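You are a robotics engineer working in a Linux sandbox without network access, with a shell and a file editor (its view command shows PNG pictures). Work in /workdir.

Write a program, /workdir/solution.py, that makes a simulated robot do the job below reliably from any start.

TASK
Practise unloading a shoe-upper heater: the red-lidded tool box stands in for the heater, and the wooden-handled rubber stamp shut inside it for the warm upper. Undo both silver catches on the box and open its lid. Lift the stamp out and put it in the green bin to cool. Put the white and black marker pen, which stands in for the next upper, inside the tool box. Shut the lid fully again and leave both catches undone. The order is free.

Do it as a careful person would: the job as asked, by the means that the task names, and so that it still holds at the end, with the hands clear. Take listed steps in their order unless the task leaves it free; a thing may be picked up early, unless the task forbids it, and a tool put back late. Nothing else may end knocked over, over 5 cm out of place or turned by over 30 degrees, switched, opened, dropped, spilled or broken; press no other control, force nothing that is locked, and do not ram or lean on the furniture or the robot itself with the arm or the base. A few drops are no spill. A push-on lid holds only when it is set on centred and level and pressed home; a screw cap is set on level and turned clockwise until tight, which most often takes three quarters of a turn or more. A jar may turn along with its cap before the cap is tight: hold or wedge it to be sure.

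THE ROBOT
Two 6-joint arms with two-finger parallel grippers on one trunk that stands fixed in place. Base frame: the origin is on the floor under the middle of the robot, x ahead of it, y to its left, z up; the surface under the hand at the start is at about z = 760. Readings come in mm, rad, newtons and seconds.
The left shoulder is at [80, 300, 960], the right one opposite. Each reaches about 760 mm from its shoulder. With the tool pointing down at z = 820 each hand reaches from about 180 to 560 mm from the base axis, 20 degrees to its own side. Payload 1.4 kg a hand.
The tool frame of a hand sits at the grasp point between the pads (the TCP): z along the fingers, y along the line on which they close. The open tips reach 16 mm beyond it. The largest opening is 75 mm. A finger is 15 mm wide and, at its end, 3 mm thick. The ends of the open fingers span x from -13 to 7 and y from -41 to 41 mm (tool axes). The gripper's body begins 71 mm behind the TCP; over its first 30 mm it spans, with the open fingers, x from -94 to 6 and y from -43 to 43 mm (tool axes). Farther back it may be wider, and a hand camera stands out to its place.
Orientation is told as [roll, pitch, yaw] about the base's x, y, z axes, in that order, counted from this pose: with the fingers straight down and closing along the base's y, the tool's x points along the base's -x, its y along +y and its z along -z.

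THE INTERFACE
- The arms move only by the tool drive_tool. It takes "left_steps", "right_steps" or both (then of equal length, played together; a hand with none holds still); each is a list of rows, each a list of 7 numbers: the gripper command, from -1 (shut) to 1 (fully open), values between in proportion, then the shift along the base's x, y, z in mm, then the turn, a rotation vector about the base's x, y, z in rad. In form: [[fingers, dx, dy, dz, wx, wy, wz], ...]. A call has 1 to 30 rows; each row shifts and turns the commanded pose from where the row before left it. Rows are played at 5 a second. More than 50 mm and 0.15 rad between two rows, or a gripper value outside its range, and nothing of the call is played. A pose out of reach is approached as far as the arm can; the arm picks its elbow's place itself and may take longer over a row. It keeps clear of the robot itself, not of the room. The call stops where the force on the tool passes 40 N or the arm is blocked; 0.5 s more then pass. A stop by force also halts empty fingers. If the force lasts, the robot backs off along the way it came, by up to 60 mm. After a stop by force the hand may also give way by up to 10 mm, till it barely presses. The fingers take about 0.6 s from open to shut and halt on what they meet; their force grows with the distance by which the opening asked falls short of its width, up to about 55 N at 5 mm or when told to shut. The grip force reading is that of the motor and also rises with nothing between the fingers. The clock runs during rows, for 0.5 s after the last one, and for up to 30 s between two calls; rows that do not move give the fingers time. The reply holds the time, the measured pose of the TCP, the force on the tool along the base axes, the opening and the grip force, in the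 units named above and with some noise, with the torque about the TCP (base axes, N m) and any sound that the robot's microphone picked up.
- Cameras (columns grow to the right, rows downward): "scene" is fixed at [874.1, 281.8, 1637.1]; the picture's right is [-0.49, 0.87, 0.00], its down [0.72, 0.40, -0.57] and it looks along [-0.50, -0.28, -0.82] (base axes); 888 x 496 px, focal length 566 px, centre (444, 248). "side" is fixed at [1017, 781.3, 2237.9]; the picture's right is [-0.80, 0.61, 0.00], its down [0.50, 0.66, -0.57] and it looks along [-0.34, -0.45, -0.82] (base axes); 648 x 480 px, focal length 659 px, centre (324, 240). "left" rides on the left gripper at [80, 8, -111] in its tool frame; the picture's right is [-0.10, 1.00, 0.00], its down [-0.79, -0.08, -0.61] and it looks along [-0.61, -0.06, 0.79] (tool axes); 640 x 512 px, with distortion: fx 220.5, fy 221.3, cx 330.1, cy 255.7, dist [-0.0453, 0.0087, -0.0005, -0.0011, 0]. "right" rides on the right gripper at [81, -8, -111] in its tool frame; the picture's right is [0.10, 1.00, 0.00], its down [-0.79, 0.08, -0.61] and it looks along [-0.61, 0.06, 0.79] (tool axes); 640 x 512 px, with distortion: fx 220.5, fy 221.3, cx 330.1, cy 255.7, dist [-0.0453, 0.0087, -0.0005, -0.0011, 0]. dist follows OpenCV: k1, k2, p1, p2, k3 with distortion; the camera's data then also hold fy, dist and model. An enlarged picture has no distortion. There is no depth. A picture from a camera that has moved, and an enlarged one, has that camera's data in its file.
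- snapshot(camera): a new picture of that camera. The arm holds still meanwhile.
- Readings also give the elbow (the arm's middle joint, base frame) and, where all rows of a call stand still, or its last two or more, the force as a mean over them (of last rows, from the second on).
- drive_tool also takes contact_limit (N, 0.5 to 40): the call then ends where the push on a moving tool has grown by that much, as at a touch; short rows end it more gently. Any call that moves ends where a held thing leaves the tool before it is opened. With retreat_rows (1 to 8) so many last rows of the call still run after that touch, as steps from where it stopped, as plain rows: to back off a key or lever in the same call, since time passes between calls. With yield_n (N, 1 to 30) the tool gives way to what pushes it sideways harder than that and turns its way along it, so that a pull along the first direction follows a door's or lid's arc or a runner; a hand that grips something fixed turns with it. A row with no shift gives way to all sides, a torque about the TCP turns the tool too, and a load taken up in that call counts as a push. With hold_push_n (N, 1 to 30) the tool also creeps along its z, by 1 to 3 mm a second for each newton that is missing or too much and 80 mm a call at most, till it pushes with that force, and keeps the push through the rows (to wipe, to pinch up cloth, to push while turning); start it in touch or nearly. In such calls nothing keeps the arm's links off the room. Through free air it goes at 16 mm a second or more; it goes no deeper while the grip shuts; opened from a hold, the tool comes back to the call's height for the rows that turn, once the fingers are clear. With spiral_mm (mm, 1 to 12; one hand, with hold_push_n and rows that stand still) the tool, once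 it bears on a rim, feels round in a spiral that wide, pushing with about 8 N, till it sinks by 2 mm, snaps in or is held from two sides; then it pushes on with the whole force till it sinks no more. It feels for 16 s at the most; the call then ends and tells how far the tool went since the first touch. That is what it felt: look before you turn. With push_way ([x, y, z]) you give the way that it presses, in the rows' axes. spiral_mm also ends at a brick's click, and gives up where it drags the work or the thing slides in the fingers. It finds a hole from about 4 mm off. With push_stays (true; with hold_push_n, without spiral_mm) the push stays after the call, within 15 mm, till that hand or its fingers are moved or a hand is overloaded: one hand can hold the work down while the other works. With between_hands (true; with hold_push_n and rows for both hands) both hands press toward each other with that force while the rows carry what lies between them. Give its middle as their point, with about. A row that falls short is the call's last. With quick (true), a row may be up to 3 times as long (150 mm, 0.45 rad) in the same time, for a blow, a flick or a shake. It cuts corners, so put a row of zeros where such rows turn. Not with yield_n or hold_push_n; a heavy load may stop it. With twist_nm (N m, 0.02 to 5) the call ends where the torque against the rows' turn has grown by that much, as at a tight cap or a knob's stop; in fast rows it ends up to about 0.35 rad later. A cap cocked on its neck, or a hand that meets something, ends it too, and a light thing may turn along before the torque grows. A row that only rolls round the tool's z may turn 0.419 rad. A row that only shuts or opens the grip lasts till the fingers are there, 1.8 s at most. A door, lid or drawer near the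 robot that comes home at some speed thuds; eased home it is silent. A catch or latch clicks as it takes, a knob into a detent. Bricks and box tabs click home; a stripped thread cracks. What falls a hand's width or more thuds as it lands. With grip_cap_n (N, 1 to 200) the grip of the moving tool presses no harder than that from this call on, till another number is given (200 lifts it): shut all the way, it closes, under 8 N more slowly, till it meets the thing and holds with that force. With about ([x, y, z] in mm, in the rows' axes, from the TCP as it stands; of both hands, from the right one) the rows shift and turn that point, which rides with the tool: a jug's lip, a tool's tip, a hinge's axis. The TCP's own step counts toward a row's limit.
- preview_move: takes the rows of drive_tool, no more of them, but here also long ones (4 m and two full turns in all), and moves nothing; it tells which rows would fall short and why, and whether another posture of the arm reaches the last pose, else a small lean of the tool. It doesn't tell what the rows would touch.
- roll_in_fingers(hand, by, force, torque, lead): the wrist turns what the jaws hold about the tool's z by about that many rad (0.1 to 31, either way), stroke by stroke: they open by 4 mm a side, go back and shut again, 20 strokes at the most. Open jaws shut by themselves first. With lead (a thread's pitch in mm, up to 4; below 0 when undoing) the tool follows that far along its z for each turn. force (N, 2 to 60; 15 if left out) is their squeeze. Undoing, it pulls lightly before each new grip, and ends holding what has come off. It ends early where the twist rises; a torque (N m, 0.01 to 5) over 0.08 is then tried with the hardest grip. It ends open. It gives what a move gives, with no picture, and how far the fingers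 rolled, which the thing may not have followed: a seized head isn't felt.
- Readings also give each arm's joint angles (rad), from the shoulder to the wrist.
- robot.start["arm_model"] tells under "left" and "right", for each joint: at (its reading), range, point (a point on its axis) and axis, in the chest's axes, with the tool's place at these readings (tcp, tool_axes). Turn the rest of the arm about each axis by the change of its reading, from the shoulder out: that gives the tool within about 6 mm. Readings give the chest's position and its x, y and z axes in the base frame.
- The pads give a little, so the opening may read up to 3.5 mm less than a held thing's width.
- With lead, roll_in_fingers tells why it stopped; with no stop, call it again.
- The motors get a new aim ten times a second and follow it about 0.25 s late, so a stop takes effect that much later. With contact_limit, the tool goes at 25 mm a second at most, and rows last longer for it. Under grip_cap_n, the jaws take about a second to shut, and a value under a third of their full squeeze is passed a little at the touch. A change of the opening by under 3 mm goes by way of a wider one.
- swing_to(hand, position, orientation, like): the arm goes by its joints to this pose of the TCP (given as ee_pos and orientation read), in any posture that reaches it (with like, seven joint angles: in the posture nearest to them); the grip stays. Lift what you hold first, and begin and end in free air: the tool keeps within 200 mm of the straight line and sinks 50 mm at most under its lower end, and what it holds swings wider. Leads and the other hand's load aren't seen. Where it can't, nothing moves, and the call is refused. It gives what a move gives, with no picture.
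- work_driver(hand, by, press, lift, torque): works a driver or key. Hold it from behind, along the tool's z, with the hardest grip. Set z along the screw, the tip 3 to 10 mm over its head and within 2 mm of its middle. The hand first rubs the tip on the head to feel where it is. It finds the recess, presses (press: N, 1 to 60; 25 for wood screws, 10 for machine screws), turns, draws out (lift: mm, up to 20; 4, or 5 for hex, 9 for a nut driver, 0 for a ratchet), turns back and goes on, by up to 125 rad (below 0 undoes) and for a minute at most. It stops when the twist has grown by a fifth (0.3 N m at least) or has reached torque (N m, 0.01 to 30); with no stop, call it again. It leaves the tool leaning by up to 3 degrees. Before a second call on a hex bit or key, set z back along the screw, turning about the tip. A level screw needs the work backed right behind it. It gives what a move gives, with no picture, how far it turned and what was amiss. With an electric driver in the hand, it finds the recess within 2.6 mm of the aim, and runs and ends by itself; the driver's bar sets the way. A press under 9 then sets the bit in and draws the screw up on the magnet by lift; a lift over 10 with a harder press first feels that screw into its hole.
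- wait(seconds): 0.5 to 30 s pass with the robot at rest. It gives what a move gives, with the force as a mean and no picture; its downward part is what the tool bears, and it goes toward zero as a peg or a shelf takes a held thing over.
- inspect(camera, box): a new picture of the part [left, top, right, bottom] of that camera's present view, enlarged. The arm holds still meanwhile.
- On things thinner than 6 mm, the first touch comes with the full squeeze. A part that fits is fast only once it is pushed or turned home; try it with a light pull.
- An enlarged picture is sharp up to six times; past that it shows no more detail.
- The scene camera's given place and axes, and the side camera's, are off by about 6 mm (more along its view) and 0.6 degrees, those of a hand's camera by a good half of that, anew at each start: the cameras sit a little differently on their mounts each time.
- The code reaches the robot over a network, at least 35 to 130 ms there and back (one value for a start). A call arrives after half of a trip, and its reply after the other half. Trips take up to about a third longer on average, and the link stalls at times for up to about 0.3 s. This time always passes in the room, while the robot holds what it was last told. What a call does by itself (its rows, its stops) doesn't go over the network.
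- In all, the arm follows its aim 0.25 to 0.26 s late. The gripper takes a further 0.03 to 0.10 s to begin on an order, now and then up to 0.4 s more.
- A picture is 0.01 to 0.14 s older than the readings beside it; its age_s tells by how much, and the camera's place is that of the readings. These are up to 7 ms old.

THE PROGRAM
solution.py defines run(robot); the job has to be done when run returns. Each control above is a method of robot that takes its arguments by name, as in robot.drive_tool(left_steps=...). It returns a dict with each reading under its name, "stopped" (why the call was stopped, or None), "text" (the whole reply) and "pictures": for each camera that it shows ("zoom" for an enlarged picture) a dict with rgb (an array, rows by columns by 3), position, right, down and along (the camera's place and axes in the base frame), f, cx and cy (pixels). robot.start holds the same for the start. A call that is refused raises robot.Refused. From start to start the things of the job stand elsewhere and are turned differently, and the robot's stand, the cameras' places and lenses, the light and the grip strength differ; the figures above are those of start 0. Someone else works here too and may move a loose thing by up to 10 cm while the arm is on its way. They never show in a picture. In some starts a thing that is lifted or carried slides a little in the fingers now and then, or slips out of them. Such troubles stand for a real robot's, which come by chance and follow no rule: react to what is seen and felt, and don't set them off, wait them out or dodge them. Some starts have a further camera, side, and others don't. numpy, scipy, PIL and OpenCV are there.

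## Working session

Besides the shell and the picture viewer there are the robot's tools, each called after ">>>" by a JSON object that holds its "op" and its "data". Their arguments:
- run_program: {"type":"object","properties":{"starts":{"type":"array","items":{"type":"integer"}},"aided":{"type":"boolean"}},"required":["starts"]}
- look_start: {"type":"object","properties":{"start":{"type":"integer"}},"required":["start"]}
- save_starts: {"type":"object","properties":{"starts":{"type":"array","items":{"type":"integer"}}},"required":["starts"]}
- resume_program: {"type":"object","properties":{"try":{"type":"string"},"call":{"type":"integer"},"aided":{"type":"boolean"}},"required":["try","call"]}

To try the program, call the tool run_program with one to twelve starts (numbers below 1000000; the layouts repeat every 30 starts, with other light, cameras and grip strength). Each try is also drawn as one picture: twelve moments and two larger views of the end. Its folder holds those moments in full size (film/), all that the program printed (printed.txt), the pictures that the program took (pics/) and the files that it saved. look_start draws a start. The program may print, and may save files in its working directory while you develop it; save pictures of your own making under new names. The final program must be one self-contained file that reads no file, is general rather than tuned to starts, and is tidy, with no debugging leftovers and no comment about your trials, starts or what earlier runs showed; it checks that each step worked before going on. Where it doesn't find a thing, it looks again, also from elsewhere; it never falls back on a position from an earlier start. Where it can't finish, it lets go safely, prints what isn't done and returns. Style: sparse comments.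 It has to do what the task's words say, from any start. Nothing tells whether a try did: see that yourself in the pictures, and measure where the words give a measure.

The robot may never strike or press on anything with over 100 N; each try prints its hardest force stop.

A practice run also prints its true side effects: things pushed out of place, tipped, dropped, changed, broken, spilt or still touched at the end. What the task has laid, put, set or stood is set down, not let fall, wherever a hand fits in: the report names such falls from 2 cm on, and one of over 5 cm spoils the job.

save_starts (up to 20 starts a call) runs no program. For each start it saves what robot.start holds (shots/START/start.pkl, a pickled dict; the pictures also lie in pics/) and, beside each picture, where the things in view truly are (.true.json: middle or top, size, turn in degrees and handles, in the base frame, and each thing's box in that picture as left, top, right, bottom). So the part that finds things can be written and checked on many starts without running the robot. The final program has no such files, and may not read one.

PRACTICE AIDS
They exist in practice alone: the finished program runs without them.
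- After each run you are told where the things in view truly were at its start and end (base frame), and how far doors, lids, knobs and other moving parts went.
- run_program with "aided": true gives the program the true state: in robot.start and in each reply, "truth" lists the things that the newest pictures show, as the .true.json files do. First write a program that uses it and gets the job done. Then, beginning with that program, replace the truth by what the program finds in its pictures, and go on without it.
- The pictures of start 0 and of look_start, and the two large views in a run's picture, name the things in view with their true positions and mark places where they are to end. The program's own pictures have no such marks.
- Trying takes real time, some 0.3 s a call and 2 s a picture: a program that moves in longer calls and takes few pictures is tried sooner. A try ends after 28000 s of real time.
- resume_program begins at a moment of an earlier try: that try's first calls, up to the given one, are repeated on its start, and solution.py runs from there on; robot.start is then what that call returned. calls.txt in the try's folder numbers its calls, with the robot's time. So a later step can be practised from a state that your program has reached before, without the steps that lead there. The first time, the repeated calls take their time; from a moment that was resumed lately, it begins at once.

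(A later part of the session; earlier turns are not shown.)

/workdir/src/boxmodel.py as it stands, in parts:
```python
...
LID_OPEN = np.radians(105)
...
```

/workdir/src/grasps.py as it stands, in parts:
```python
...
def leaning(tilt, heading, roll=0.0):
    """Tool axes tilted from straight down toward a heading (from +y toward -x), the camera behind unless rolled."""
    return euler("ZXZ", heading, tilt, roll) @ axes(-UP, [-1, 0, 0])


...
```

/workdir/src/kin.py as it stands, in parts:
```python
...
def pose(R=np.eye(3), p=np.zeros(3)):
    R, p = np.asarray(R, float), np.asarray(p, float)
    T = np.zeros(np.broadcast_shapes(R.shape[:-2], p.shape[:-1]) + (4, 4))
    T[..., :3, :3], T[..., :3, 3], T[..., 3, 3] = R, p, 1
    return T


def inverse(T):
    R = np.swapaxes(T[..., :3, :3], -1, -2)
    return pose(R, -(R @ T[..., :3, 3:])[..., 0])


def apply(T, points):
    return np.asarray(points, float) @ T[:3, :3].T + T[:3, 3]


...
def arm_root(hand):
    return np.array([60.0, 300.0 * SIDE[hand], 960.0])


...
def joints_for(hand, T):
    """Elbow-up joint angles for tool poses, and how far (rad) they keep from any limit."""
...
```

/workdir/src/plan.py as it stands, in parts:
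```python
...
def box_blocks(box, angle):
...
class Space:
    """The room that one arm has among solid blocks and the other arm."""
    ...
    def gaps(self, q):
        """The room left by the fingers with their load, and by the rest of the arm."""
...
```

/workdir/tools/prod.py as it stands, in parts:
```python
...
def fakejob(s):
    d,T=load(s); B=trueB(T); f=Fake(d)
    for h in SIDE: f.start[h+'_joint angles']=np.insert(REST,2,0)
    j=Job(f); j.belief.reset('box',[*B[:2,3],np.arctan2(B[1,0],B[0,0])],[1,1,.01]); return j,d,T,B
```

```bash
cd /workdir && cat src/rig.py src/plan.py src/grasps.py src/job0.py src/dbg.py
```

```text
FULL_OPENING = 75.0
FRICTION_LAG = np.radians([0.15, 0.45, 0.45, 0.35, 0.38, 0.3])
JOINT_STIFFNESS = np.array([80e3, 80e3, 80e3, 10e3, 10e3, 10e3])


class Trouble(Exception):
    """A step that didn't work."""


def other(hand):
    return "left" if hand == "right" else "right"


def jacobian(hand, q):
    return slopes(lambda x: tool_pose(hand, x)[:3, 3], q)[1]


def gap_between(A, B):
    return np.linalg.norm(A[:3, 3] - B[:3, 3]), np.linalg.norm(turn_of(A[:3, :3] @ B[:3, :3].T))


def poses_between(A, B, step):
    shift, angle = gap_between(A, B)
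    spin = turn_of(B[:3, :3] @ A[:3, :3].T)
    t = np.linspace(0, 1, int(max(shift / step, angle / 0.1)) + 2)[1:, None]
    return pose(turn(t * spin) @ A[:3, :3], (1 - t) * A[:3, 3] + t * B[:3, 3])


def joints_between(hand, a, b, step):
    probe = tool_pose(hand, np.linspace(a, b, 9))
    shift, angle = 8 * np.max([gap_between(A, B) for A, B in zip(probe, probe[1:])], 0)
    return np.linspace(a, b, int(max(shift / step, angle / 0.135)) + 2)[1:]


class Rig:
    """The robot seen through its calibration: it moves to true poses and takes placed pictures."""

    def __init__(self, robot):
        self.robot, self.now = robot, robot.start
        self.belief = Belief()
        self.fixed_cameras = [name for name in ("scene", "side") if name in robot.start["pictures"]]
        self.aim = {hand: self.reading(hand) for hand in SIDE}
        self.asked = {hand: FULL_OPENING for hand in SIDE}
        self.load = {hand: None for hand in SIDE}

    def reading(self, hand):
        return np.delete(self.now[hand + "_joint angles"], 2)

    def opening(self, hand):
        return self.now[hand + "_opening"]

    def tool(self, hand):
        return self.belief.tool(hand, self.reading(hand))

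    def joints(self, hand):
        return joints_for(hand, self.tool(hand))[0]

    def lag(self, hand):
        """How far the tool is held off its command."""
        return (tool_pose(hand, self.reading(hand)) - tool_pose(hand, self.aim[hand]))[:3, 3]

    def play(self, hand, aims, opening=None, **options):
        """Commands joint readings one after another, the fingers going evenly to a new opening."""
        aims = [self.aim[hand], *aims]
        aims = np.vstack([joints_between(hand, a, b, 42) for a, b in zip(aims, aims[1:])])
        opening = self.asked[hand] if opening is None else opening
        fingers = np.linspace(self.asked[hand], opening, len(aims)) * 2 / FULL_OPENING - 1
        self.asked[hand] = opening
        for first in range(0, len(aims), 30):
            part = aims[first:first + 30]
            T = tool_pose(hand, np.vstack([self.aim[hand], part]))
            rows = np.c_[np.clip(fingers[first:first + 30], -1, 1), np.diff(T[:, :3, 3], axis=0),
                         turn_of(T[1:, :3, :3] @ np.swapaxes(T[:-1, :3, :3], 1, 2))]
            self.now = self.robot.drive_tool(**{hand + "_steps": rows.tolist()}, **options)
            self.aim[hand] = self.reading(hand) if self.now["stopped"] else part[-1]
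            if self.now["stopped"]:
                raise Trouble(f"the {hand} arm was stopped: {self.now['stopped']}")

    def track(self, hand, poses, push=None, opening=None):
        """Follows true poses, leading by the joints' friction and by the force to push with."""
        targets = np.array([self.belief.reading_for(hand, T) for T in poses])
        lead, aims = np.clip(self.aim[hand] - self.reading(hand), -FRICTION_LAG, FRICTION_LAG), []
        pushes = np.broadcast_to(np.zeros(3) if push is None else push, (len(targets), 3))
        for before, q, force in zip([self.reading(hand), *targets], targets, pushes):
            lead = np.clip(lead + 2 * (q - before), -FRICTION_LAG, FRICTION_LAG)
            aims.append(q + lead + (force @ jacobian(hand, q) / JOINT_STIFFNESS if force.any() else 0))
        self.play(hand, aims, opening)

    def glide(self, hand, T, step=12, push=None, opening=None):
        self.track(hand, poses_between(self.tool(hand), T, step), push, opening)

    def settle(self, hand, T, within=1.5):
        """Works the tool onto a pose in free air."""
        target = self.belief.reading_for(hand, T)
        for _ in range(5):
            if gap_between(self.tool(hand), T)[0] < within:
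                break
            miss = target - self.reading(hand)
            lead = self.aim[hand] + miss - target
            slack = (np.abs(miss) > 0.002) & (lead * np.sign(miss) < 0.6 * FRICTION_LAG)
            lead = np.where(slack, 0.6 * FRICTION_LAG * np.sign(miss), lead)
            self.play(hand, [target + np.clip(lead, -4 * FRICTION_LAG, 4 * FRICTION_LAG)])
        note(f"   settle {_} {gap_between(self.tool(hand), T)[0]:.1f}", level=2)

    def set_fingers(self, hand, opening, force=200):
        self.asked[hand] = opening
        self.play(hand, [self.aim[hand]] * 3, grip_cap_n=force)

    def look(self, camera, picture=None):
        """A picture placed by the calibration, which the box and the gripper in it improve."""
        view = View(picture or self.robot.snapshot(camera=camera)["pictures"][camera])
        if camera in SIDE and self.opening(camera) > FULL_OPENING - 1:
            self.belief.see_gripper(camera, view)
        camera_at = self.belief.camera_model(camera, view, self.reading(camera) if camera in SIDE else None)
        view.T = camera_at(self.belief.x)
        for hand in SIDE:
            hide_arm(view, *arm_balls(hand, self.joints(hand), self.opening(hand)))
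        view.fitted = self.belief.see_box(camera_at, view)
        view.T = camera_at(self.belief.x)
        note(view=view, camera=camera, rig=self)
        return view
TRUNK = [block(pose(), [-70, -450, 700], [185, 450, 872]), block(pose(), [-90, -40, 700], [0, 40, 1900])]
BENCH = block(pose(), [-2000, -2000, 0], [2000, 2000, TABLE_Z])
REST = np.array([-0.15, -0.15, 1.55, 1.25, np.pi / 2, 0.0])
DETOURS = np.random.default_rng(1).uniform([-0.4, -0.5, 0.7, -0.9, 1.0, -1.6], [1.0, 0.9, 2.3, 1.4, 2.1, 1.6], (500, 6))
JOINT_COST = np.array([1.0, 1.0, 0.8, 0.6, 0.5, 0.25])


def tub(T, half, wall, floor, height):
    (x, y), w = half, wall
    return [block(T, [-x, -y, 0], [x, y, floor]),
            block(T, [-x, -y, 0], [x, w - y, height]), block(T, [-x, y - w, 0], [x, y, height]),
            block(T, [-x, -y, 0], [w - x, y, height]), block(T, [x - w, -y, 0], [x, y, height])]


def box_blocks(box, angle):
    lid = box @ lid_pose(angle)
    return tub(box, BOX_HALF, 10, 4, RIM_Z) + [
        block(lid, [*-BOX_HALF, RIM_Z], [*BOX_HALF, LID_TOP]),
        block(lid, [-86, -13, LID_TOP], [86, 13, 212]),
        block(lid, [-36, -115, 126], [36, -104, 134]),
        *[block(box, [x - 17, -152, 84], [x + 17, -104, 144]) for x in CATCH_X]]


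class Space:
    """The room that one arm has among solid blocks and the other arm."""

    def __init__(self, rig, hand, blocks):
        self.rig, self.hand, self.blocks = rig, hand, blocks + TRUNK + [BENCH]
        self.opening, self.load = rig.opening(hand), rig.load[hand]
        mate = other(hand)
        centres, radii = arm_balls(mate, rig.joints(mate), FULL_OPENING)
        self.mate = np.vstack([np.c_[centres, radii + 25][radii > 20], [*apply(rig.tool(mate), [-10, 0, -25]), 105]])

    def gaps(self, q):
        """The room left by the fingers with their load, and by the rest of the arm."""
        centres, radii = arm_balls(self.hand, q, self.opening, self.load)
        gap = distance_to(self.blocks, centres)
        for *centre, radius in self.mate:
            gap = np.minimum(gap, np.linalg.norm(centres - centre, axis=-1) - radius)
        near = FINGERS + (0 if self.load is None else len(self.load))
        return (gap - radii)[..., :near].min(-1), (gap - radii)[..., near:].min(-1)

    def gap(self, q):
        return np.minimum(*self.gaps(q))

    def passes(self, a, b, margin):
        q = np.linspace(a, b, int(np.abs((b - a) * JOINT_COST).sum() / 0.05) + 3)
        gap = self.gap(q)
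        gone = np.r_[0, np.cumsum(np.linalg.norm(np.diff(tool_pose(self.hand, q)[:, :3, 3], axis=0), axis=1))]
        needed = np.minimum(gap[0] + 0.12 * gone, gap[-1] + 0.12 * (gone[-1] - gone)) - 4
        return (gap >= np.minimum(needed, margin)).all()

    def route(self, start, goal, margin=35):
        """The shortest clear way through a fixed cloud of postures, checked lazily."""
        if self.passes(start, goal, margin):
            return [goal]
        ends = tool_pose(self.hand, np.array([start, goal]))[:, None]
        ways = np.array([up * UP - back * ends[..., :3, 2] for up in (0, 50, 120) for back in (0, 50, 120)][1:])
        near, slack = joints_for(self.hand, shifted(ends, ways).reshape(-1, 4, 4))
        nodes = np.vstack([start, goal, near[slack > 0.03], DETOURS[self.gap(DETOURS) > margin + 15]])
        cost = np.linalg.norm((nodes[:, None] - nodes) * JOINT_COST, axis=-1) + 0.15
        cleared = set()
        for _ in range(400):
            before = csgraph.dijkstra(cost, indices=1, return_predecessors=True)[1]
            way = [0]
            while way[-1] != 1 and before[way[-1]] >= 0:
                way.append(before[way[-1]])
            for leg in set(zip(way, way[1:])) - cleared:
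                if self.passes(nodes[leg[0]], nodes[leg[1]], margin):
                    cleared.add(leg)
                else:
                    cost[leg] = cost[leg[::-1]] = 0
            if way[-1] == 1 and cleared.issuperset(zip(way, way[1:])):
                return list(nodes[way[1:]])
        raise Trouble(f"the {self.hand} arm has no clear way")

    def go(self, goal):
        way = [self.rig.joints(self.hand)]
        way += self.route(way[0], goal)
        q = np.vstack([joints_between(self.hand, a, b, 30) for a, b in zip(way, way[1:])])
        self.rig.track(self.hand, tool_pose(self.hand, q))

    def best(self, moves, cost, finger_room=-np.inf, arm_room=12):
        """Index and cost of the cheapest series of tool poses that the arm has reach and room for."""
        q, slack = joints_for(self.hand, moves)
        slack = slack.min(-1)
        cost = np.where(slack > 0.06, cost + 4 * np.maximum(0.25 - slack, 0), np.inf)
        picks = np.argsort(cost)[:min(np.isfinite(cost).sum(), 6000 // moves.shape[1])]
        if not len(picks):
            return 0, np.inf
        fingers, arm = (gap.min(-1) for gap in self.gaps(q[picks]))
        total = cost[picks] + np.maximum(arm_room + 20 - arm, 0) / 20 + np.maximum(finger_room + 8 - fingers, 0) / 8
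        total = np.where((fingers > finger_room) & (arm > arm_room), total, np.inf)
        return picks[total.argmin()], total.min()
TIP = np.array([3.0, 0.0, 16.0])
KNOB = np.array([0.0, 0.0, 23.0])
KNOB_IN_TOOL = np.array([-7.0, 0.0, 1.0])


def with_tip(R, point, tip=TIP):
    return pose(R, point - R @ tip)


def euler(order, *degrees):
    angles = np.stack(np.broadcast_arrays(*degrees), -1)
    return Rotation.from_euler(order, angles.reshape(-1, 3), degrees=True).as_matrix().reshape(angles.shape + (3,))


def leaning(tilt, heading, roll=0.0):
    """Tool axes tilted from straight down toward a heading (from +y toward -x), the camera behind unless rolled."""
    return euler("ZXZ", heading, tilt, roll) @ axes(-UP, [-1, 0, 0])


def pen_grasps(T):
    """Tool poses on a lying pen, their cost, and the pen's pose in the tool once the jaws have turned it square."""
    along, pitch, lean, flip, skew = grid([-45, -22, 0, 22, 45], np.arange(-50, 51, 10), np.arange(-25, 26, 5),
                                          [0, 180], np.arange(-30, 31, 10))
    R = euler("XYZ", lean, pitch, flip) @ axes(-UP, [0, 1, 0])
    lowest = (R @ cuboid([-4, -11, 16], [6, 11, 16]).T)[:, 2].min(1)
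    hold = pose(R, np.outer(along, [1, 0, 0]) - R[..., 2] * ((8 + lowest) / R[:, 2, 2])[:, None])
    swivel = with_tip(euler("ZXZ", skew, 0, 0), 0, np.zeros(3))
    spot = pose(p=np.outer(along, [1, 0, 0]))
    cost = (along / 40) ** 2 + (pitch / 60) ** 2 + (lean / 13) ** 2 + (skew / 20) ** 2
    return T @ spot @ swivel @ inverse(spot) @ hold, cost, inverse(hold), list(zip(along, pitch, flip))


def stamp_grasps(T):
    tilt, heading, roll = grid(np.arange(0, 56, 5), np.arange(0, 360, 10), np.arange(-180, 180, 30))
    R = leaning(tilt, heading, roll)
    knob = apply(T, KNOB)
    grasps = with_tip(R, knob + UP * 3 * (knob[2] < TABLE_Z + 40), KNOB_IN_TOOL)
    return grasps, (tilt / 45) ** 2 + (R[:, 2, 1] / 0.5) ** 2, inverse(grasps) @ T, list(zip(tilt, roll))


def pen_places(box, in_tool):
    x, y, yaw, lean = grid(np.arange(-140, 161, 20), np.arange(-60, 61, 20), np.arange(0, 360, 15), [-30, -15, 0, 15, 30])
    upright = turn([np.arctan2(in_tool[1, 2], in_tool[1, 1]) * -1, 0, 0])
    if (upright @ in_tool[2, :3])[2] > 0:
        upright = turn([np.pi, 0, 0]) @ upright
    places = pose(euler("ZXZ", yaw, lean, 0) @ upright, np.c_[x, y, 14 + np.abs(lean) / 6])
    ends = np.abs(places[:, :2, 3]) + 68 * np.abs(places[:, :2, 0])
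    keep = (ends < BOX_HALF - 20).all(1)
    return box @ places[keep] @ inverse(in_tool), (lean[keep] / 30) ** 2


def stamp_places(bin_pose, in_tool, T):
    x, y, yaw = grid([-8, 0, 8], [-24, -12, 0, 12, 24], np.arange(0, 360, 6))
    height = -min((piece @ T[2, :3]).min() for piece in STAMP.parts[stamp_wood]) + 4 * T[2, 2]
    places = pose(euler("ZXZ", yaw, 0, 0) @ T[:3, :3], apply(bin_pose, np.c_[x, y, 0 * x + height - 31]))
    return places @ inverse(in_tool), (x / 10) ** 2 + (y / 25) ** 2


def way_up(T, heights, slant):
    """Poses on the way up from T, straight up at slant 0 and along the fingers at 1."""
    way = UP - slant * (T[..., :3, 2] * [1, 1, 0]) / np.maximum(-T[..., 2:3, 2], 0.6)
    return np.stack([shifted(T, height * way) for height in heights], -3)
POSTURES = np.random.default_rng(2).uniform([-0.4, -0.4, 0.6, -1.3, 0.7, -1.7], [1.1, 1.3, 2.6, 1.4, 2.4, 1.7], (60000, 6))
GAZE = unit([0, -0.4, 1])


class Job:
    def __init__(self, robot):
        self.rig = Rig(robot)
        self.belief = self.rig.belief

    def space(self, hand):
        return Space(self.rig, hand, box_blocks(self.belief.box, self.belief.lid))

    def rest(self, hand):
        self.space(hand).go(REST)

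    def look_from(self, hand, eye, target):
        space, C = self.space(hand), tool_pose(hand, POSTURES) @ CAMERA_MOUNT[hand]
        askew = np.arccos((unit(target - C[:, :3, 3]) * (C[:, :3, :3] @ GAZE)).sum(1))
        cost = (np.linalg.norm(C[:, :3, 3] - eye, axis=1) / 60 + (askew / 0.3) ** 2
                + np.linalg.norm((POSTURES - self.rig.joints(hand)) * JOINT_COST, axis=1))
        q = POSTURES[np.argsort(cost)[:400]]
        q = q[space.gap(q) > 50]
        if not len(q):
            raise Trouble("there is no place to look from")
        space.go(q[0])
        return self.rig.look(hand)

    def locate_box(self):
        rig, pictures = self.rig, self.rig.robot.start["pictures"]
        place = find_box([View(pictures[name]) for name in rig.fixed_cameras])
        self.belief.reset("box", place, [15, 15, 0.06])
        for name in rig.fixed_cameras + list(SIDE):
            rig.look(name, pictures[name])

    def tip(self, hand, tip=TIP):
        return apply(inverse(self.belief.box) @ self.rig.tool(hand), tip)

    def undo_catch(self, x):
        rig, belief, hand = self.rig, self.belief, "left"
        tilt, heading = grid([35, 45, 55, 65], np.arange(-30, 31, 10))
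        way = np.array([[x, -150, 200], [x, -121, 158], [x, -121, 142], [x, -160, 160], [x, -127, 138], [x, -142, 104]])
        moves = with_tip(leaning(tilt, heading)[:, None], way)
        k, cost = self.space(hand).best(belief.box @ moves, np.abs(tilt - 45) / 20 + np.abs(heading) / 20)
        above, over, tab, aside, behind, down = moves[k]
        self.space(hand).go(joints_for(hand, belief.box @ above)[0])
        rig.set_fingers(hand, 0, 10)
        rig.look(hand)
        rig.glide(hand, belief.box @ over)
        rig.look(hand)
        rig.settle(hand, belief.box @ over)
        rig.glide(hand, belief.box @ tab, 6)
        for force in (3, 5, 6.5, 8, 10, 12):
            rig.track(hand, [belief.box @ tab], belief.box[:3, :3] @ [0, -0.5 * (force - 3), -force])
            if self.tip(hand)[1] < -135:
                break
        note(f'snap {force}', self.tip(hand))
        rig.glide(hand, belief.box @ aside, 20)
        rig.glide(hand, belief.box @ over, 20)
        rig.glide(hand, belief.box @ behind)
        rig.glide(hand, belief.box @ down, 8)
        note('down', self.tip(hand))
        rig.glide(hand, belief.box @ above, 25)
import pickle, time
np.set_printoptions(precision=1, suppress=True, linewidth=170)
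DBG = dict(views=[], calls=[], truth={}, out=open('notes.txt', 'w'), n=0)
def note(*a, level=1, view=None, camera=None, rig=None):
    if view is not None:
        DBG['views'].append(dict(n=DBG['n'], camera=camera, T=view.T.copy(), box=rig.belief.box, lid=rig.belief.lid, fitted=getattr(view,'fitted',None),
            q={h: rig.joints(h) for h in SIDE}, op={h: rig.opening(h) for h in SIDE}))
        return
    print(DBG['n'], *a, file=DBG['out'], flush=True)
    if level < 1: print(*a)
class Recorder:
    def __init__(s, robot):
        s.r = robot; s.start = robot.start; s.Refused = robot.Refused; s.keep('start', {}, robot.start)
    def keep(s, name, kw, o):
        for t in o.get('truth', []): DBG['truth'][t['name']] = t
        c = {k: v for k, v in o.items() if k != 'pictures'}
        c['pictures'] = {k: {a: b for a, b in p.items() if a != 'rgb'} for k, p in o.get('pictures', {}).items()}
        DBG['calls'].append((name, kw, c))
        if o.get('heard'): note('heard', o['heard'])
        if o.get('stopped'): note('stopped', o['stopped'])
    def __getattr__(s, name):
        def f(**kw):
            o = getattr(s.r, name)(**kw); DBG['n'] += 1; s.keep(name, kw, o); return o
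        return f
def dump():
    pickle.dump({k: DBG[k] for k in ('views', 'calls')}, open('log.pkl', 'wb'))
def state(rig, h, tag='', tip=(3,0,16)):
    rig.robot.snapshot(camera='side'); T = DBG['truth']; Bi = inverse(rig.belief.box)
    note(tag, 'tip', apply(Bi @ rig.tool(h), tip), 'lag', Bi[:3, :3] @ rig.lag(h), 'op', rig.opening(h), rig.now[h+'_grasp_force'],
         [T[n]['now'] for n in ['left tool box catch', 'right tool box catch', 'tool box lid'] if n in T], *[(T[n]['centre'][:2], T[n]['yaw']) for n in ['tool box'] if n in T])
def checkpoint(job, name):
    r = job.rig.robot; job.rig.robot = None
    pickle.dump((DBG['n'], {k: v for k, v in job.__dict__.items() if k not in ('rig', 'belief', 'views')}, {k: v for k, v in job.rig.__dict__.items() if k != 'belief'}, job.belief.__dict__, r.start), open(name + '.ckpt', 'wb'))
    job.rig.robot = r; note('checkpoint', name, DBG['n'], level=0)
def restore(robot, path):
    n, a, b, c, start = pickle.load(open(path, 'rb'))
    r = Recorder(robot); r.start = start; job = Job(r); DBG['n'] = n
    job.__dict__.update(a); job.rig.__dict__.update(b); job.rig.robot = r; job.belief.__dict__.update(c)
    return job
```

```bash
cd /workdir && cat src/things.py; cat tools/prod.py tools/common.py tools/feas3.py; cat /tmp/run.py
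```

```text
def against_flanks(channel, cell, operation):
    """A channel over what is left of it once narrow light or dark stripes are wiped out."""
    disc = cv2.getStructuringElement(cv2.MORPH_ELLIPSE, (int(18 / cell) * 2 + 1,) * 2)
    return (channel + 8) / (cv2.morphologyEx(channel, operation, disc) + 8)


def pen_white(rgb, cell, on_bench):
    pale = ramp(np.ptp(rgb, axis=-1) / (rgb.max(-1) + 1), 0.36, 0.2)
    return pale * ramp(against_flanks(rgb[..., 2], cell, cv2.MORPH_OPEN), 1.3, 1.9) * ramp(rgb.max(-1), 70, 100)


def pen_black(rgb, cell, on_bench):
    return np.maximum(ramp(against_flanks(rgb[..., 0], cell, cv2.MORPH_CLOSE), 0.85, 0.55), 0.5 * ~on_bench)


def stamp_wood(rgb, cell, on_bench):
    wood = woodness(rgb)
    hue = (rgb[..., 1] - rgb[..., 2]) / np.maximum(rgb[..., 0] - rgb[..., 2], 1)
    bench = on_bench & (wood > 0.9)
    usual = np.median(hue[bench]) if bench.mean() > 0.2 else 0.66
    return wood * np.where(on_bench, ramp(usual - hue, 0.06, 0.14), 1)


def bin_green(rgb, cell, on_bench):
    return greenness(rgb)


def cuboid(low, high):
    return np.array(grid(*zip(low, high)), float).T


def turned_part(profile, axis):
    a = np.arange(12) * np.pi / 6
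    return np.roll(np.vstack([np.c_[np.full(12, at), r * np.cos(a), r * np.sin(a)] for at, r in profile]), axis, 1)


def grid(*values):
    return [a.ravel() for a in np.meshgrid(*values, indexing="ij")]


# parts: convex pieces by colour; rests: the poses in which it can lie; balls: its bulk.
Shape = namedtuple("Shape", "name parts rests size balls")
PEN = Shape(
    "marker pen",
    {pen_white: [turned_part([(-60, 8.3), (21, 8.3)], 0)], pen_black: [turned_part([(24, 9), (66, 9)], 0)]},
    [pose(p=[0, 0, 9])], 70, np.array([[x, 0, 0, 9] for x in range(-60, 61, 15)], float))
STAMP = Shape(
    "stamp",
    {stamp_wood: [cuboid([-30, -15.5, -35], [30, 15.5, -17]), turned_part([(-17, 8), (0, 6.5)], 2),
                  turned_part([(0, 6.5), (17, 14), (24, 15), (32, 12.5), (38.5, 4)], 2)]},
    [pose(p=[0, 0, 39]), pose(turn([np.pi / 2, 0, 0]), [0, 0, 16]), pose(turn([0, 1.95, 0]), [0, 0, 23])], 50,
    np.array([[x, y, -29, 10] for x in (-22, 0, 22) for y in (-7, 7)] + [[0, 0, -5, 9], [0, 0, 23, 16]], float))
BIN = Shape(
    "green bin",
    {bin_green: [cuboid([-51, -73, -35], [51, 71, -3]), cuboid([-54, 66, -20], [54, 74, 35]),
                 cuboid([-54, -72, -20], [-49, 74, 35]), cuboid([49, -72, -20], [54, 74, 35])]},
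    [pose(p=[0, 0, 35])], 100, None)


def first_hit(blocks, eye, rays):
    """How far each ray runs before it meets a block."""
    nearest = np.full(rays.shape[:-1], np.inf)
    for into, half in blocks:
        start, way = apply(into, eye), rays @ into[:3, :3].T + 1e-9
        t0, t1 = (-half - start) / way, (half - start) / way
        enter, leave = np.minimum(t0, t1).max(-1), np.maximum(t0, t1).min(-1)
        nearest = np.where((enter < leave) & (enter > 0), np.minimum(nearest, enter), nearest)
    return nearest


def evidence_for(shape, view, points, cell, blocks):
    """For each colour of a shape, from -1 to 1, whether a grid of points shows it; 0 where they are hidden."""
    pixels = view.project(points)
    hit = first_hit(blocks, view.eye, unit(points - view.eye))
    shown = view.shows(pixels, 1) & (hit > np.linalg.norm(points - view.eye, axis=-1))
    on_bench = ndimage.binary_dilation(np.isinf(hit), iterations=int(6 / cell))
    rgb = view.sample(pixels)
    return [np.float32((2 * colour(rgb, cell, on_bench) - 1) * shown) for colour in shape.parts], shown


def silhouette(pieces, size):
    mask = np.zeros((size, size), np.uint8)
    for pixels in pieces:
        cv2.fillConvexPoly(mask, cv2.convexHull(np.int32((pixels + size // 2) * 16)), 1, cv2.LINE_8, 4)
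    return mask


def fringe(mask, cell):
    away = cv2.distanceTransform(1 - mask, cv2.DIST_L2, 3) * cell
    return (away > 3.5) & (away < 14)


class Patch:
    """The part of a view round a point, straightened and to scale."""

    def __init__(self, shape, view, point, blocks):
        self.shape, self.cell, self.size = shape, shape.size / 55, 181
        self.into = inverse(pose(axes(point - view.eye, view.T[:3, 1]), view.eye))
        distance = np.linalg.norm(point - view.eye)
        self.focal = distance / self.cell
        u, v = np.meshgrid(*[np.arange(self.size) - self.size // 2] * 2)
        rays = unit(np.stack([u, v, np.full(u.shape, self.focal)], -1)) @ self.into[:3, :3]
        depth = np.minimum(distance, (TABLE_Z + 10 - view.eye[2]) / np.minimum(rays[..., 2:], -1e-3))
        self.evidence, self.shown = evidence_for(shape, view, view.eye + rays * depth, self.cell, blocks)
        self.weight = min(1.0, 300 / distance)

    def masks(self, T):
        local = [[apply(self.into @ T, piece) for piece in pieces] for pieces in self.shape.parts.values()]
        return [silhouette([p[:, :2] / p[:, 2:] * self.focal for p in pieces], self.size) for pieces in local]

    def score(self, T):
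        return self.weight * sum(cv2.mean(e, mask)[0] * cv2.countNonZero(mask) for e, mask in zip(self.evidence, self.masks(T)))

    def tally(self, T):
        """For each colour: the area that shows it as expected, the area that shows or spills over, the whole area."""
        return self.weight * np.array([
            [(e[mask > 0] >= 0).sum() - (~self.shown[mask > 0]).sum(),
             self.shown[mask > 0].sum() + (e[fringe(mask, self.cell)] > 0).sum(), mask.sum()]
            for e, mask in zip(self.evidence, self.masks(T))])


def resting(place, rest):
    return pose(turn([0, 0, place[2]]), [place[0], place[1], TABLE_Z]) @ rest


def likely_places(shape, views, blocks, middle, reach):
    """Peaks of the match between the views, laid flat on the bench, and the shape from above."""
    cell = shape.size / 20
    x, y = np.meshgrid(*[np.arange(m - reach - shape.size, m + reach + shape.size, cell) for m in middle[:2]])
    points = np.stack([x, y, np.full(x.shape, TABLE_Z + min(rest[2, 3] for rest in shape.rests))], -1)
    evidence = sum(np.array(evidence_for(shape, view, points, cell, blocks)[0]).clip(0) for view in views)
    yaws, scores = np.radians(np.arange(0, 360, 10)), []
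    for yaw in yaws:
        T = resting([0, 0, yaw], shape.rests[0])
        masks = [silhouette([apply(T, piece)[:, :2] / cell for piece in pieces], 53) for pieces in shape.parts.values()]
        scores.append(sum(cv2.filter2D(e, -1, np.float32(mask - 0.6 * fringe(mask, cell))) for e, mask in zip(evidence, masks)))
    best = np.max(scores, 0) * (np.hypot(x - middle[0], y - middle[1]) < reach)
    peaks = np.argwhere((best == ndimage.maximum_filter(best, 25)) & (best > 0.3 * best.max()) & (best > 0))
    peaks = sorted(map(tuple, peaks), key=lambda peak: -best[peak])[:5]
    return [np.array([x[peak], y[peak], yaws[np.argmax([score[peak] for score in scores])]]) for peak in peaks]


def climb(score, place, steps, size):
    best = score(place)
    ways = np.array([[1, 0, 0], [0, 1, 0], [0.7, 0.7, 0], [0.7, -0.7, 0], [0, 0, 1.5 / size]])
    for step in steps:
        for _ in range(8):
            tries = place + step * np.vstack([ways, -ways])
            scores = [score(p) for p in tries]
            if max(scores) <= best:
                break
            best, place = max(scores), tries[np.argmax(scores)]
    return best, place


def find(shape, views, blocks, middle, reach):
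    """The pose of a thing at rest within reach of a point, or None."""
    best = (0.0, None)
    for guess in likely_places(shape, views, blocks, middle, reach):
        floor = 4.0 * (distance_to(blocks, np.r_[guess[:2], TABLE_Z + 2]) < 0) * UP
        patches = [Patch(shape, view, resting(guess, shape.rests[-1])[:3, 3] + floor, blocks) for view in views]
        fits = []
        for rest in shape.rests:
            def score(place):
                T = shifted(resting(place, rest), floor)
                return sum(patch.score(T) for patch in patches)

            yaws = [0.0] if len(shape.parts) > 1 else np.arange(8) * np.pi / 4
            _, place = max((climb(score, guess + [0, 0, yaw], (9, 4), shape.size) for yaw in yaws), key=lambda fit: fit[0])
            value, place = climb(score, place, (2, 0.7), shape.size)
            fits.append((value * (1.0 if rest is shape.rests[0] else 0.93), shifted(resting(place, rest), floor)))
        value, T = max(fits, key=lambda fit: fit[0])
        right, shown, whole = sum(patch.tally(T) for patch in patches).T
        match, share = ((right + 0.03 * whole) / (shown + 0.06 * whole)).min(), right.sum() / whole.sum()
        note(f"   {shape.name} {T[:3, 3]} match {match:.2f} share {share:.2f}", [int(fit[0]) for fit in fits], level=2)
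        if match > 0.5 and share > 0.15 and match * share ** 0.3 > best[0]:
            best = (match * share ** 0.3, T)
    return best[1]
from common import *
import os
def note(*a,level=1,**k): 
    if VERB[0]>=level and a: print(*a)
VERB=[0]
for m in ['cam','boxmodel','coll','belief','rig','plan','things','grasps','job0']:
    if os.path.exists(f'/workdir/src/{m}.py'): exec(compile(open(f'/workdir/src/{m}.py').read(),f'/workdir/src/{m}.py','exec'))
def calib(s):
    B,log=pickle.load(open(f'/workdir/runs/008_start{s}/log.pkl','rb'))
    return B@pose(p=[0,-3.5,0]),log
def Q(r,h): return np.delete(r[h+'_joint angles'],2)
class Fake:
    def __init__(s,d): s.start=dict(d)
def fakejob(s):
    d,T=load(s); B=trueB(T); f=Fake(d)
    for h in SIDE: f.start[h+'_joint angles']=np.insert(REST,2,0)
    j=Job(f); j.belief.reset('box',[*B[:2,3],np.arctan2(B[1,0],B[0,0])],[1,1,.01]); return j,d,T,B
import pickle, json, glob, numpy as np, cv2
def load(s):
    d=pickle.load(open(f'/workdir/shots/{s}/start.pkl','rb'))
    T={}
    for f in sorted(glob.glob(f'/workdir/shots/{s}/pics/*.true.json')):
        for t in json.load(open(f))['things']:
            T.setdefault(t['name'],t)
    return d,T
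def tile(ims,cols,size=None):
    if size is None: size=(max(i.shape[1] for i in ims),max(i.shape[0] for i in ims))
    rows=(len(ims)+cols-1)//cols
    out=np.zeros((rows*size[1],cols*size[0],3),np.uint8)
    for k,i in enumerate(ims):
        sc=min(size[0]/i.shape[1],size[1]/i.shape[0])
        if abs(sc-1)>1e-3: i=cv2.resize(i,(int(i.shape[1]*sc),int(i.shape[0]*sc)),interpolation=cv2.INTER_AREA if sc<1 else cv2.INTER_CUBIC)
        r,c=divmod(k,cols)
        out[r*size[1]:r*size[1]+i.shape[0],c*size[0]:c*size[0]+i.shape[1]]=i
    return out
def save(p,rgb): cv2.imwrite(p,np.ascontiguousarray(rgb[...,::-1]))
import sys; sys.path.insert(0,'/workdir/src')
from kin import *
np.set_printoptions(precision=2,suppress=True,linewidth=170)
def pic(f):
    f=f.replace('.png','')
    c={k:(np.array(v) if isinstance(v,list) else v) for k,v in json.load(open(f+'.json')).items()}
    c['rgb']=np.ascontiguousarray(cv2.imread(f+'.png')[...,::-1]); return c
def prj(c,P):
    d=np.atleast_2d(np.array(P,float))-c['position']; z=d@c['along']
    x,y=d@c['right']/z,d@c['down']/z
    if 'dist' in c:
        k=c['dist']; r=x*x+y*y; g=1+k[0]*r+k[1]*r*r
        x,y=x*g+2*k[2]*x*y+k[3]*(r+2*x*x),y*g+k[2]*(r+2*y*y)+2*k[3]*x*y
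    return np.stack([c['cx']+c['f']*x,c['cy']+c.get('fy',c['f'])*y],1)
def poly(im,c,P,col,closed=False):
    cv2.polylines(im,[np.round((prj(c,P)-0.5)*16).astype(np.int32)],closed,col,1,cv2.LINE_AA,4)
def txt(im,c,P,s,col=(255,255,0)):
    cv2.putText(im,s,tuple(int(v) for v in prj(c,P)[0]),0,0.4,col,1)
def trueB(T):
    a=np.radians(T['tool box']['yaw']); R=turn([0,0,a])
    p=np.array(T['tool box lid']['pivot'])-106.0*R[:,1]; p[2]=760
    return pose(R,p)
def rect(c,B,o,a,b,na,nb,sc):
    A,Bb=np.meshgrid(np.arange(int(na*sc))/sc,np.arange(int(nb*sc))/sc)
    P=np.array(o)+A.reshape(-1,1)*np.array(a)+Bb.reshape(-1,1)*np.array(b)
    p=(prj(c,apply(B,P))-0.5).reshape(A.shape+(2,)).astype(np.float32)
    return cv2.remap(c['rgb'],p[...,0],p[...,1],cv2.INTER_CUBIC)
from prod import *
import time
def frame(t,z=760): return pose(turn([0,0,np.radians(t['yaw'])]),[*t['centre'][:2],z])
for s in eval(sys.argv[1]):
    j,d,T,B=fakejob(s); Bi=inverse(B)
    P=frame(T['marker pen'],769); N=frame(T['counting bin'])
    G,c,I,kind=pen_grasps(P); print(s,apply(Bi,arm_root('right'))[:2].round())
    for stamp in (0,1):
      sp=Space(j.rig,'right',box_blocks(B,LID_OPEN)+tub(N,[55,75],4,4,70)+[block(B,[18,-17,0],[82,17,28]),block(B,[34,-17,0],[66,17,83])]*stamp); sp.opening=32
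      for al in (-22,0,22):
        out=''
        for a in np.arange(-50,51,10):
            k=kind.index((al,a,0)); M,pc=pen_places(B,I[k]); sp.load=np.c_[apply(I[k],PEN.balls[:,:3]),PEN.balls[:,3]]
            cc=min(sp.best(way_up(M,[8,60,130],sl),pc,2,10)[1] for sl in (0,1))
            out+=f'{cc:5.1f}'
        print('  stamp',stamp,f'{al:3d}',out)
def run(robot):
    j=Job(Recorder(robot)); rig=j.rig; b=j.belief; h='left'
    try:
        j.locate_box()
        j.rest('right')
        for eye in ([-60,-260,380],[200,-260,330]):
            j.look_from(h,apply(b.box,eye),apply(b.box,[0,0,150]))
        for x in CATCH_X[::-1]: j.undo_catch(x)
        rig.set_fingers(h,75)
        low=-np.sign(leaning(90,0,90)[2,1])
        pad=lambda depth=0,op=None: np.array([0,low*(op or rig.opening(h))/2,16-depth])
        P=lambda p,t=85,depth=0,hd=0,op=None: b.box@with_tip(leaning(t,hd,90),np.array(p,float),pad(depth,op))
        F=lambda f: b.box[:3,:3]@np.array(f,float)
        L=lambda a,p: apply(lid_pose(np.radians(a)),p)
        edge=lambda a: L(a,[0,-102,123.3])
        weight=lambda a: 3.4*np.sin(np.radians(70-a))
        up=lambda a: F([0,0,weight(a)/np.cos(np.radians(a))])
        def st(tag):
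            rig.robot.snapshot(camera='side'); T=DBG['truth']; a=T['tool box lid']['now']
            note('@',tag,'lid',a,'tip',j.tip(h,pad()),'inlid',L(-a,j.tip(h,pad()))[1:],'lag',(rig.lag(h)@b.box[:3,:3])[1:],rig.opening(h),rig.now[h+'_grasp_force'],T['tool box']['centre'][:2])
        def zoom():
            v=View(robot.start['pictures']['scene']); p=v.project(apply(rig.tool(h),pad())); rig.robot.inspect(camera='scene',box=[int(p[0]-74),int(p[1]-41),int(p[0]+74),int(p[1]+41)])
        t,push=72,1.3
        j.space(h).go(joints_for(h,P([0,-140,150],t))[0]); rig.look(h); rig.look('scene')
        rig.glide(h,P([0,-125,112],t)); rig.look(h); rig.settle(h,P([0,-125,112],t))
        rig.glide(h,P([0,-105,113],t),6)
        rig.track(h,[P([0,-104,115],t)],F([0,push,0]))
        rig.track(h,[P([0,-104,120],t),P([0,-104,123],t)],[F([0,push,1.5]),F([0,push,3])])
        for a in (4,10,20,30):
            rig.glide(h,P(L(a,[0,-103,123]),min(90,t+(a-4)*1.6)),10,F(turn([-np.radians(a),0,0])@[0,push,weight(a)]))
        tang=lambda a,r=0: F(turn([-np.radians(a),0,0])@[0,r,weight(a)])
        def swing(a,t,dp,hd):
            for k in range(4):
                try: rig.glide(h,P(edge(a),t,dp,hd),6,tang(a)); st(a); break
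                except Trouble: st('again')
        rig.glide(h,P(edge(45),92,22,0,50),10,tang(45,0.3),50); st(45)
        rig.glide(h,P(edge(58),92,25,0,25),10,tang(58,0.3),25); st(58)
        rig.set_fingers(h,0,8); st('pinch')
        for a,t in ((70,96),(85,92),(100,88)): swing(a,t,24,(a-55)/4)
        rig.set_fingers(h,50); st('let go')
        b.reset('lid',LID_OPEN,[0.002]); b.loosen('box',[4,4,.015])
        rig.glide(h,P(edge(105)-[0,0,20],92,-50,12),20); rig.set_fingers(h,75); rig.look(h)
        for eye in ([50,-200,400],[130,-60,330]):
            j.look_from(h,apply(b.box,eye),apply(b.box,[50,0,80]))
        checkpoint(j,'open')
        rig.set_fingers(h,45)
        G=lambda depth: b.box@with_tip(leaning(88,12,90),edge(105)+[0,0,1],np.array([0,0,16-depth]))
        j.space(h).go(joints_for(h,G(-40))[0]); rig.look(h); rig.glide(h,G(28)); st('in'); rig.set_fingers(h,0,25); st('pinch'); zoom()
        for a,t in ((100,88),(94,89),(86,92)): swing(a,t,26,(a-55)/4)
        rig.set_fingers(h,0,10)
        for a,t in ((75,97),(60,95)): swing(a,t,24,(a-55)/4)
        rig.set_fingers(h,28); st('loose')
        rig.glide(h,P(edge(45),92,24,0,50),10,up(45)*.7,50); st(45)
        rig.glide(h,P(edge(30),90,22,0,75),10,up(30),75); st(30)
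        for a,t,dp,k in ((25,85,18,1),(12,78,15,1),(3,75,12,.8),(1.2,75,9,.5),(1,75,4,.5),(1,75,0,.5),(1,75,-4,.5),(0,75,-6,.3)):
            rig.glide(h,P(edge(a),t,dp),8,up(a)*k); st((a,dp))
        rig.glide(h,P(edge(0)-[0,3,4],75,-6),4); st('down')
        rig.glide(h,P(edge(0),75,-40),10); st('out')
    finally: dump()
```

View /workdir/start0/pics/000_scene.png

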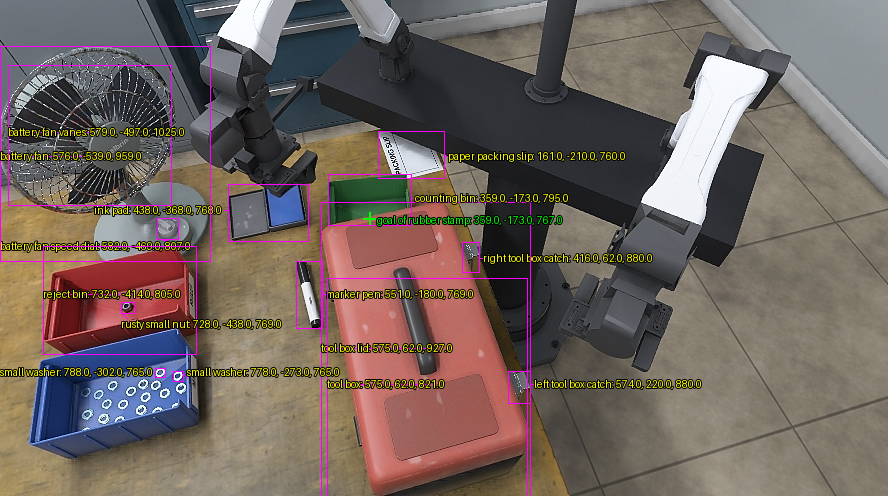

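```bash
cd /workdir/tools && cat > t1.py <<'E'
from prod import *
for s in range(30):
    j,d,T,B=fakejob(s); Bi=inverse(B)
    p=T['marker pen']; n=T['counting bin']
    print(s,'yaw',round(T['tool box']['yaw']),'pen',apply(Bi,p['centre'])[:2].round(),round((p['yaw']-T['tool box']['yaw']+180)%360-180),'bin',apply(Bi,n['centre'])[:2].round(),round((n['yaw']-T['tool box']['yaw']+180)%360-180),'L',apply(Bi,arm_root('left'))[:2].round(),'R',apply(Bi,arm_root('right'))[:2].round())
E
python3 t1.py
```

```text
0 yaw -135 pen [187. 152.] 4 bin [318.  11.] -8 L [ 195. -535.] R [ 619. -110.]
1 yaw -135 pen [145. 162.] -3 bin [310. -74.] 121 L [ 195. -535.] R [ 619. -110.]
2 yaw -135 pen [165. 160.] 170 bin [316. -35.] 149 L [ 196. -484.] R [620. -60.]
3 yaw -135 pen [251. 176.] 134 bin [306.  -1.] 9 L [ 195. -535.] R [ 619. -110.]
4 yaw -90 pen [294. 102.] 177 bin [ 322. -101.] 74 L [-200. -555.] R [ 400. -555.]
5 yaw -135 pen [310.  87.] 165 bin [290. -55.] -167 L [ 196. -585.] R [ 620. -161.]
6 yaw -135 pen [402.  50.] 81 bin [296. -28.] -14 L [ 196. -484.] R [620. -60.]
7 yaw -135 pen [208. 164.] 171 bin [303. -55.] -87 L [ 196. -585.] R [ 620. -161.]
8 yaw -135 pen [228. 183.] 35 bin [316. -60.] -22 L [ 195. -535.] R [ 619. -110.]
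9 yaw -135 pen [327.  84.] 6 bin [317. -65.] 67 L [ 195. -535.] R [ 619. -110.]
10 yaw -135 pen [156. 195.] -7 bin [293. -26.] 17 L [ 245. -484.] R [670. -60.]
11 yaw -135 pen [269. 147.] -49 bin [321. -86.] -5 L [ 146. -535.] R [ 570. -110.]
12 yaw -135 pen [223. 142.] 5 bin [337.  14.] -12 L [ 196. -484.] R [620. -60.]
13 yaw -135 pen [193. 193.] -174 bin [311.   7.] 78 L [ 146. -485.] R [570. -61.]
14 yaw -135 pen [211. 207.] 169 bin [339.  35.] 6 L [ 196. -585.] R [ 620. -161.]
15 yaw -135 pen [218. 187.] -155 bin [ 317. -103.] -69 L [ 196. -585.] R [ 620. -161.]
16 yaw -135 pen [260. 194.] 23 bin [338. -33.] 3 L [ 146. -535.] R [ 570. -110.]
17 yaw -135 pen [273. 164.] -58 bin [300. -99.] 15 L [ 145. -585.] R [ 569. -161.]
18 yaw -135 pen [172. 214.] -64 bin [301. -72.] 80 L [ 246. -535.] R [ 670. -110.]
19 yaw -135 pen [187. 206.] 130 bin [288.   3.] 3 L [ 246. -535.] R [ 670. -110.]
20 yaw -135 pen [247. 181.] 133 bin [385.  28.] -94 L [ 296. -535.] R [ 720. -110.]
21 yaw -135 pen [257. 173.] 167 bin [370.  30.] -101 L [ 245. -484.] R [670. -60.]
22 yaw -135 pen [219. 199.] 13 bin [319.   3.] -173 L [ 245. -484.] R [670. -60.]
23 yaw -135 pen [281. 142.] 100 bin [298. -79.] 77 L [ 246. -535.] R [ 670. -110.]
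24 yaw -135 pen [233. 187.] 148 bin [305. -89.] 168 L [ 145. -585.] R [ 569. -161.]
25 yaw -135 pen [293. 153.] 65 bin [325.  -6.] 4 L [ 195. -535.] R [ 619. -110.]
26 yaw -135 pen [291.  22.] 156 bin [329. -94.] -92 L [ 246. -535.] R [ 670. -110.]
27 yaw -90 pen [142. 170.] -35 bin [317. -79.] -39 L [-250. -505.] R [ 350. -505.]
28 yaw -135 pen [195. 225.] -90 bin [303. -99.] 168 L [ 145. -585.] R [ 569. -161.]
29 yaw -135 pen [206. 172.] 171 bin [306. -36.] -15 L [ 195. -535.] R [ 619. -110.]
```

```bash
cd /workdir/tools && cat > t2.py <<'E'
from prod import *
rng=np.random.default_rng(0); n=1500000
p=rng.uniform([-50,-85,14],[185,85,50],(n,3)); ang=rng.uniform([0,0,-180],[60,360,180],(n,3))
M=pose(leaning(*ang.T),p)
for s in (0,2,5,10,11,18,20,4,27):
    j,d,T,B=fakejob(s); Bi=inverse(B)
    sp=Space(j.rig,'right',box_blocks(B,LID_OPEN)); sp.opening=30
    q,sl=joints_for('right',B@M); k=np.nonzero(sl>0.06)[0]
    f,a=np.concatenate([sp.gaps(q[k[i:i+5000]]) for i in range(0,len(k),5000)],1)
    ok=(f>0)&(a>10); kk=k[ok]
    print(s,apply(Bi,arm_root('right'))[:2].round(),len(k),len(kk),[(p[kk,2]<z).sum() for z in (20,25,30,40)])
    low=np.nonzero(ok&(p[k,2]<24))[0]
    for i in low[np.argsort(-a[low])][:4]:
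        R=M[k[i],:3,:3]; print('    ',p[k[i]].round(),ang[k[i]].round(),'gap',a[i].round(),'slack',sl[k[i]].round(2),'y',R[:,1],'x',R[:,0])
E
time python3 t2.py
```

```text
0 [ 619. -110.] 294058 3985 [np.int64(3), np.int64(135), np.int64(508), np.int64(1860)]
     [-10.  -5.  22.] [38. 99.  3.] gap 35.0 slack 0.06 y [ 0.2  -0.98 -0.03] x [ 0.76  0.18 -0.62]
     [-15.  -2.  22.] [39. 76. -2.] gap 32.0 slack 0.11 y [-0.27 -0.96  0.02] x [ 0.75 -0.22 -0.63]
     [ -0. -16.  23.] [ 41. 107.   2.] gap 29.0 slack 0.33 y [ 0.31 -0.95 -0.02] x [ 0.71  0.25 -0.66]
     [ -2. -19.  23.] [42. 93.  0.] gap 25.0 slack 0.46 y [ 0.06 -1.   -0.  ] x [ 0.74  0.04 -0.67]
2 [620. -60.] 313988 4817 [np.int64(4), np.int64(173), np.int64(642), np.int64(2271)]
     [-10.  -5.  22.] [38. 99.  3.] gap 35.0 slack 0.22 y [ 0.2  -0.98 -0.03] x [ 0.76  0.18 -0.62]
     [-5. -3. 23.] [ 38. 106. -10.] gap 33.0 slack 0.12 y [ 0.14 -0.98  0.11] x [ 0.79  0.05 -0.61]
     [-15.  -2.  22.] [39. 76. -2.] gap 32.0 slack 0.2 y [-0.27 -0.96  0.02] x [ 0.75 -0.22 -0.63]
     [ -0. -16.  23.] [ 41. 107.   2.] gap 29.0 slack 0.44 y [ 0.31 -0.95 -0.02] x [ 0.71  0.25 -0.66]
5 [ 620. -161.] 258636 2559 [np.int64(1), np.int64(78), np.int64(291), np.int64(1100)]
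     [ -0. -16.  23.] [ 41. 107.   2.] gap 29.0 slack 0.07 y [ 0.31 -0.95 -0.02] x [ 0.71  0.25 -0.66]
     [ -2. -19.  23.] [42. 93.  0.] gap 25.0 slack 0.31 y [ 0.06 -1.   -0.  ] x [ 0.74  0.04 -0.67]
     [ 7.  9. 21.] [43. 72. -7.] gap 24.0 slack 0.43 y [-0.39 -0.92  0.08] x [ 0.66 -0.34 -0.67]
     [ 0.  5. 23.] [43. 81.  1.] gap 23.0 slack 0.35 y [-0.14 -0.99 -0.01] x [ 0.73 -0.1  -0.68]
10 [670. -60.] 187861 610 [np.int64(0), np.int64(6), np.int64(35), np.int64(202)]
     [ 45. -37.  22.] [  23.  117. -147.] gap 17.0 slack 0.06 y [-0.82  0.53  0.21] x [-0.45 -0.83  0.33]
     [ -0. -20.  21.] [48. 96. -3.] gap 11.0 slack 0.15 y [ 0.07 -1.    0.04] x [ 0.68  0.01 -0.74]
11 [ 570. -110.] 431698 11958 [np.int64(15), np.int64(517), np.int64(1783), np.int64(5905)]
     [-33.  14.  22.] [34. 88. 12.] gap 38.0 slack 0.28 y [ 0.13 -0.99 -0.11] x [ 0.82  0.17 -0.55]
     [-12.   9.  22.] [27. 96.  3.] gap 37.0 slack 0.08 y [ 0.15 -0.99 -0.02] x [ 0.88  0.14 -0.46]
     [-21.   3.  23.] [35. 78. -3.] gap 37.0 slack 0.48 y [-0.25 -0.97  0.03] x [ 0.79 -0.22 -0.57]
     [-1.  8. 24.] [31. 65. 10.] gap 36.0 slack 0.47 y [-0.29 -0.95 -0.09] x [ 0.84 -0.2  -0.51]
18 [ 670. -110.] 170290 393 [np.int64(0), np.int64(4), np.int64(17), np.int64(124)]
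     [ 73. -53.  23.] [  28.  133. -165.] gap 14.0 slack 0.15 y [-0.83  0.55  0.12] x [-0.44 -0.77  0.46]
     [ 44. -56.  24.] [  22.   90. -123.] gap 10.0 slack 0.07 y [-0.77  0.55  0.32] x [-0.51 -0.84  0.21]
20 [ 720. -110.] 89334 0 [np.int64(0), np.int64(0), np.int64(0), np.int64(0)]
4 [ 400. -555.] 98100 61 [np.int64(0), np.int64(0), np.int64(2), np.int64(15)]
27 [ 350. -505.] 233212 3847 [np.int64(2), np.int64(98), np.int64(505), np.int64(1877)]
     [-2.  3. 22.] [  24.   68. -148.] gap 39.0 slack 0.11 y [-0.12  0.97  0.21] x [-0.92 -0.19  0.34]
     [26. -5. 23.] [  19.   68. -144.] gap 37.0 slack 0.12 y [-0.22  0.96  0.19] x [-0.93 -0.26  0.26]
     [28. -9. 22.] [  21.   73. -150.] gap 31.0 slack 0.24 y [-0.18  0.97  0.18] x [-0.92 -0.23  0.32]
     [-25.  -6.  24.] [  21.   51. -129.] gap 29.0 slack 0.06 y [-0.16  0.95  0.27] x [-0.95 -0.22  0.22]
real	1m20.674s
user	2m16.043s
sys	0m2.821s
```

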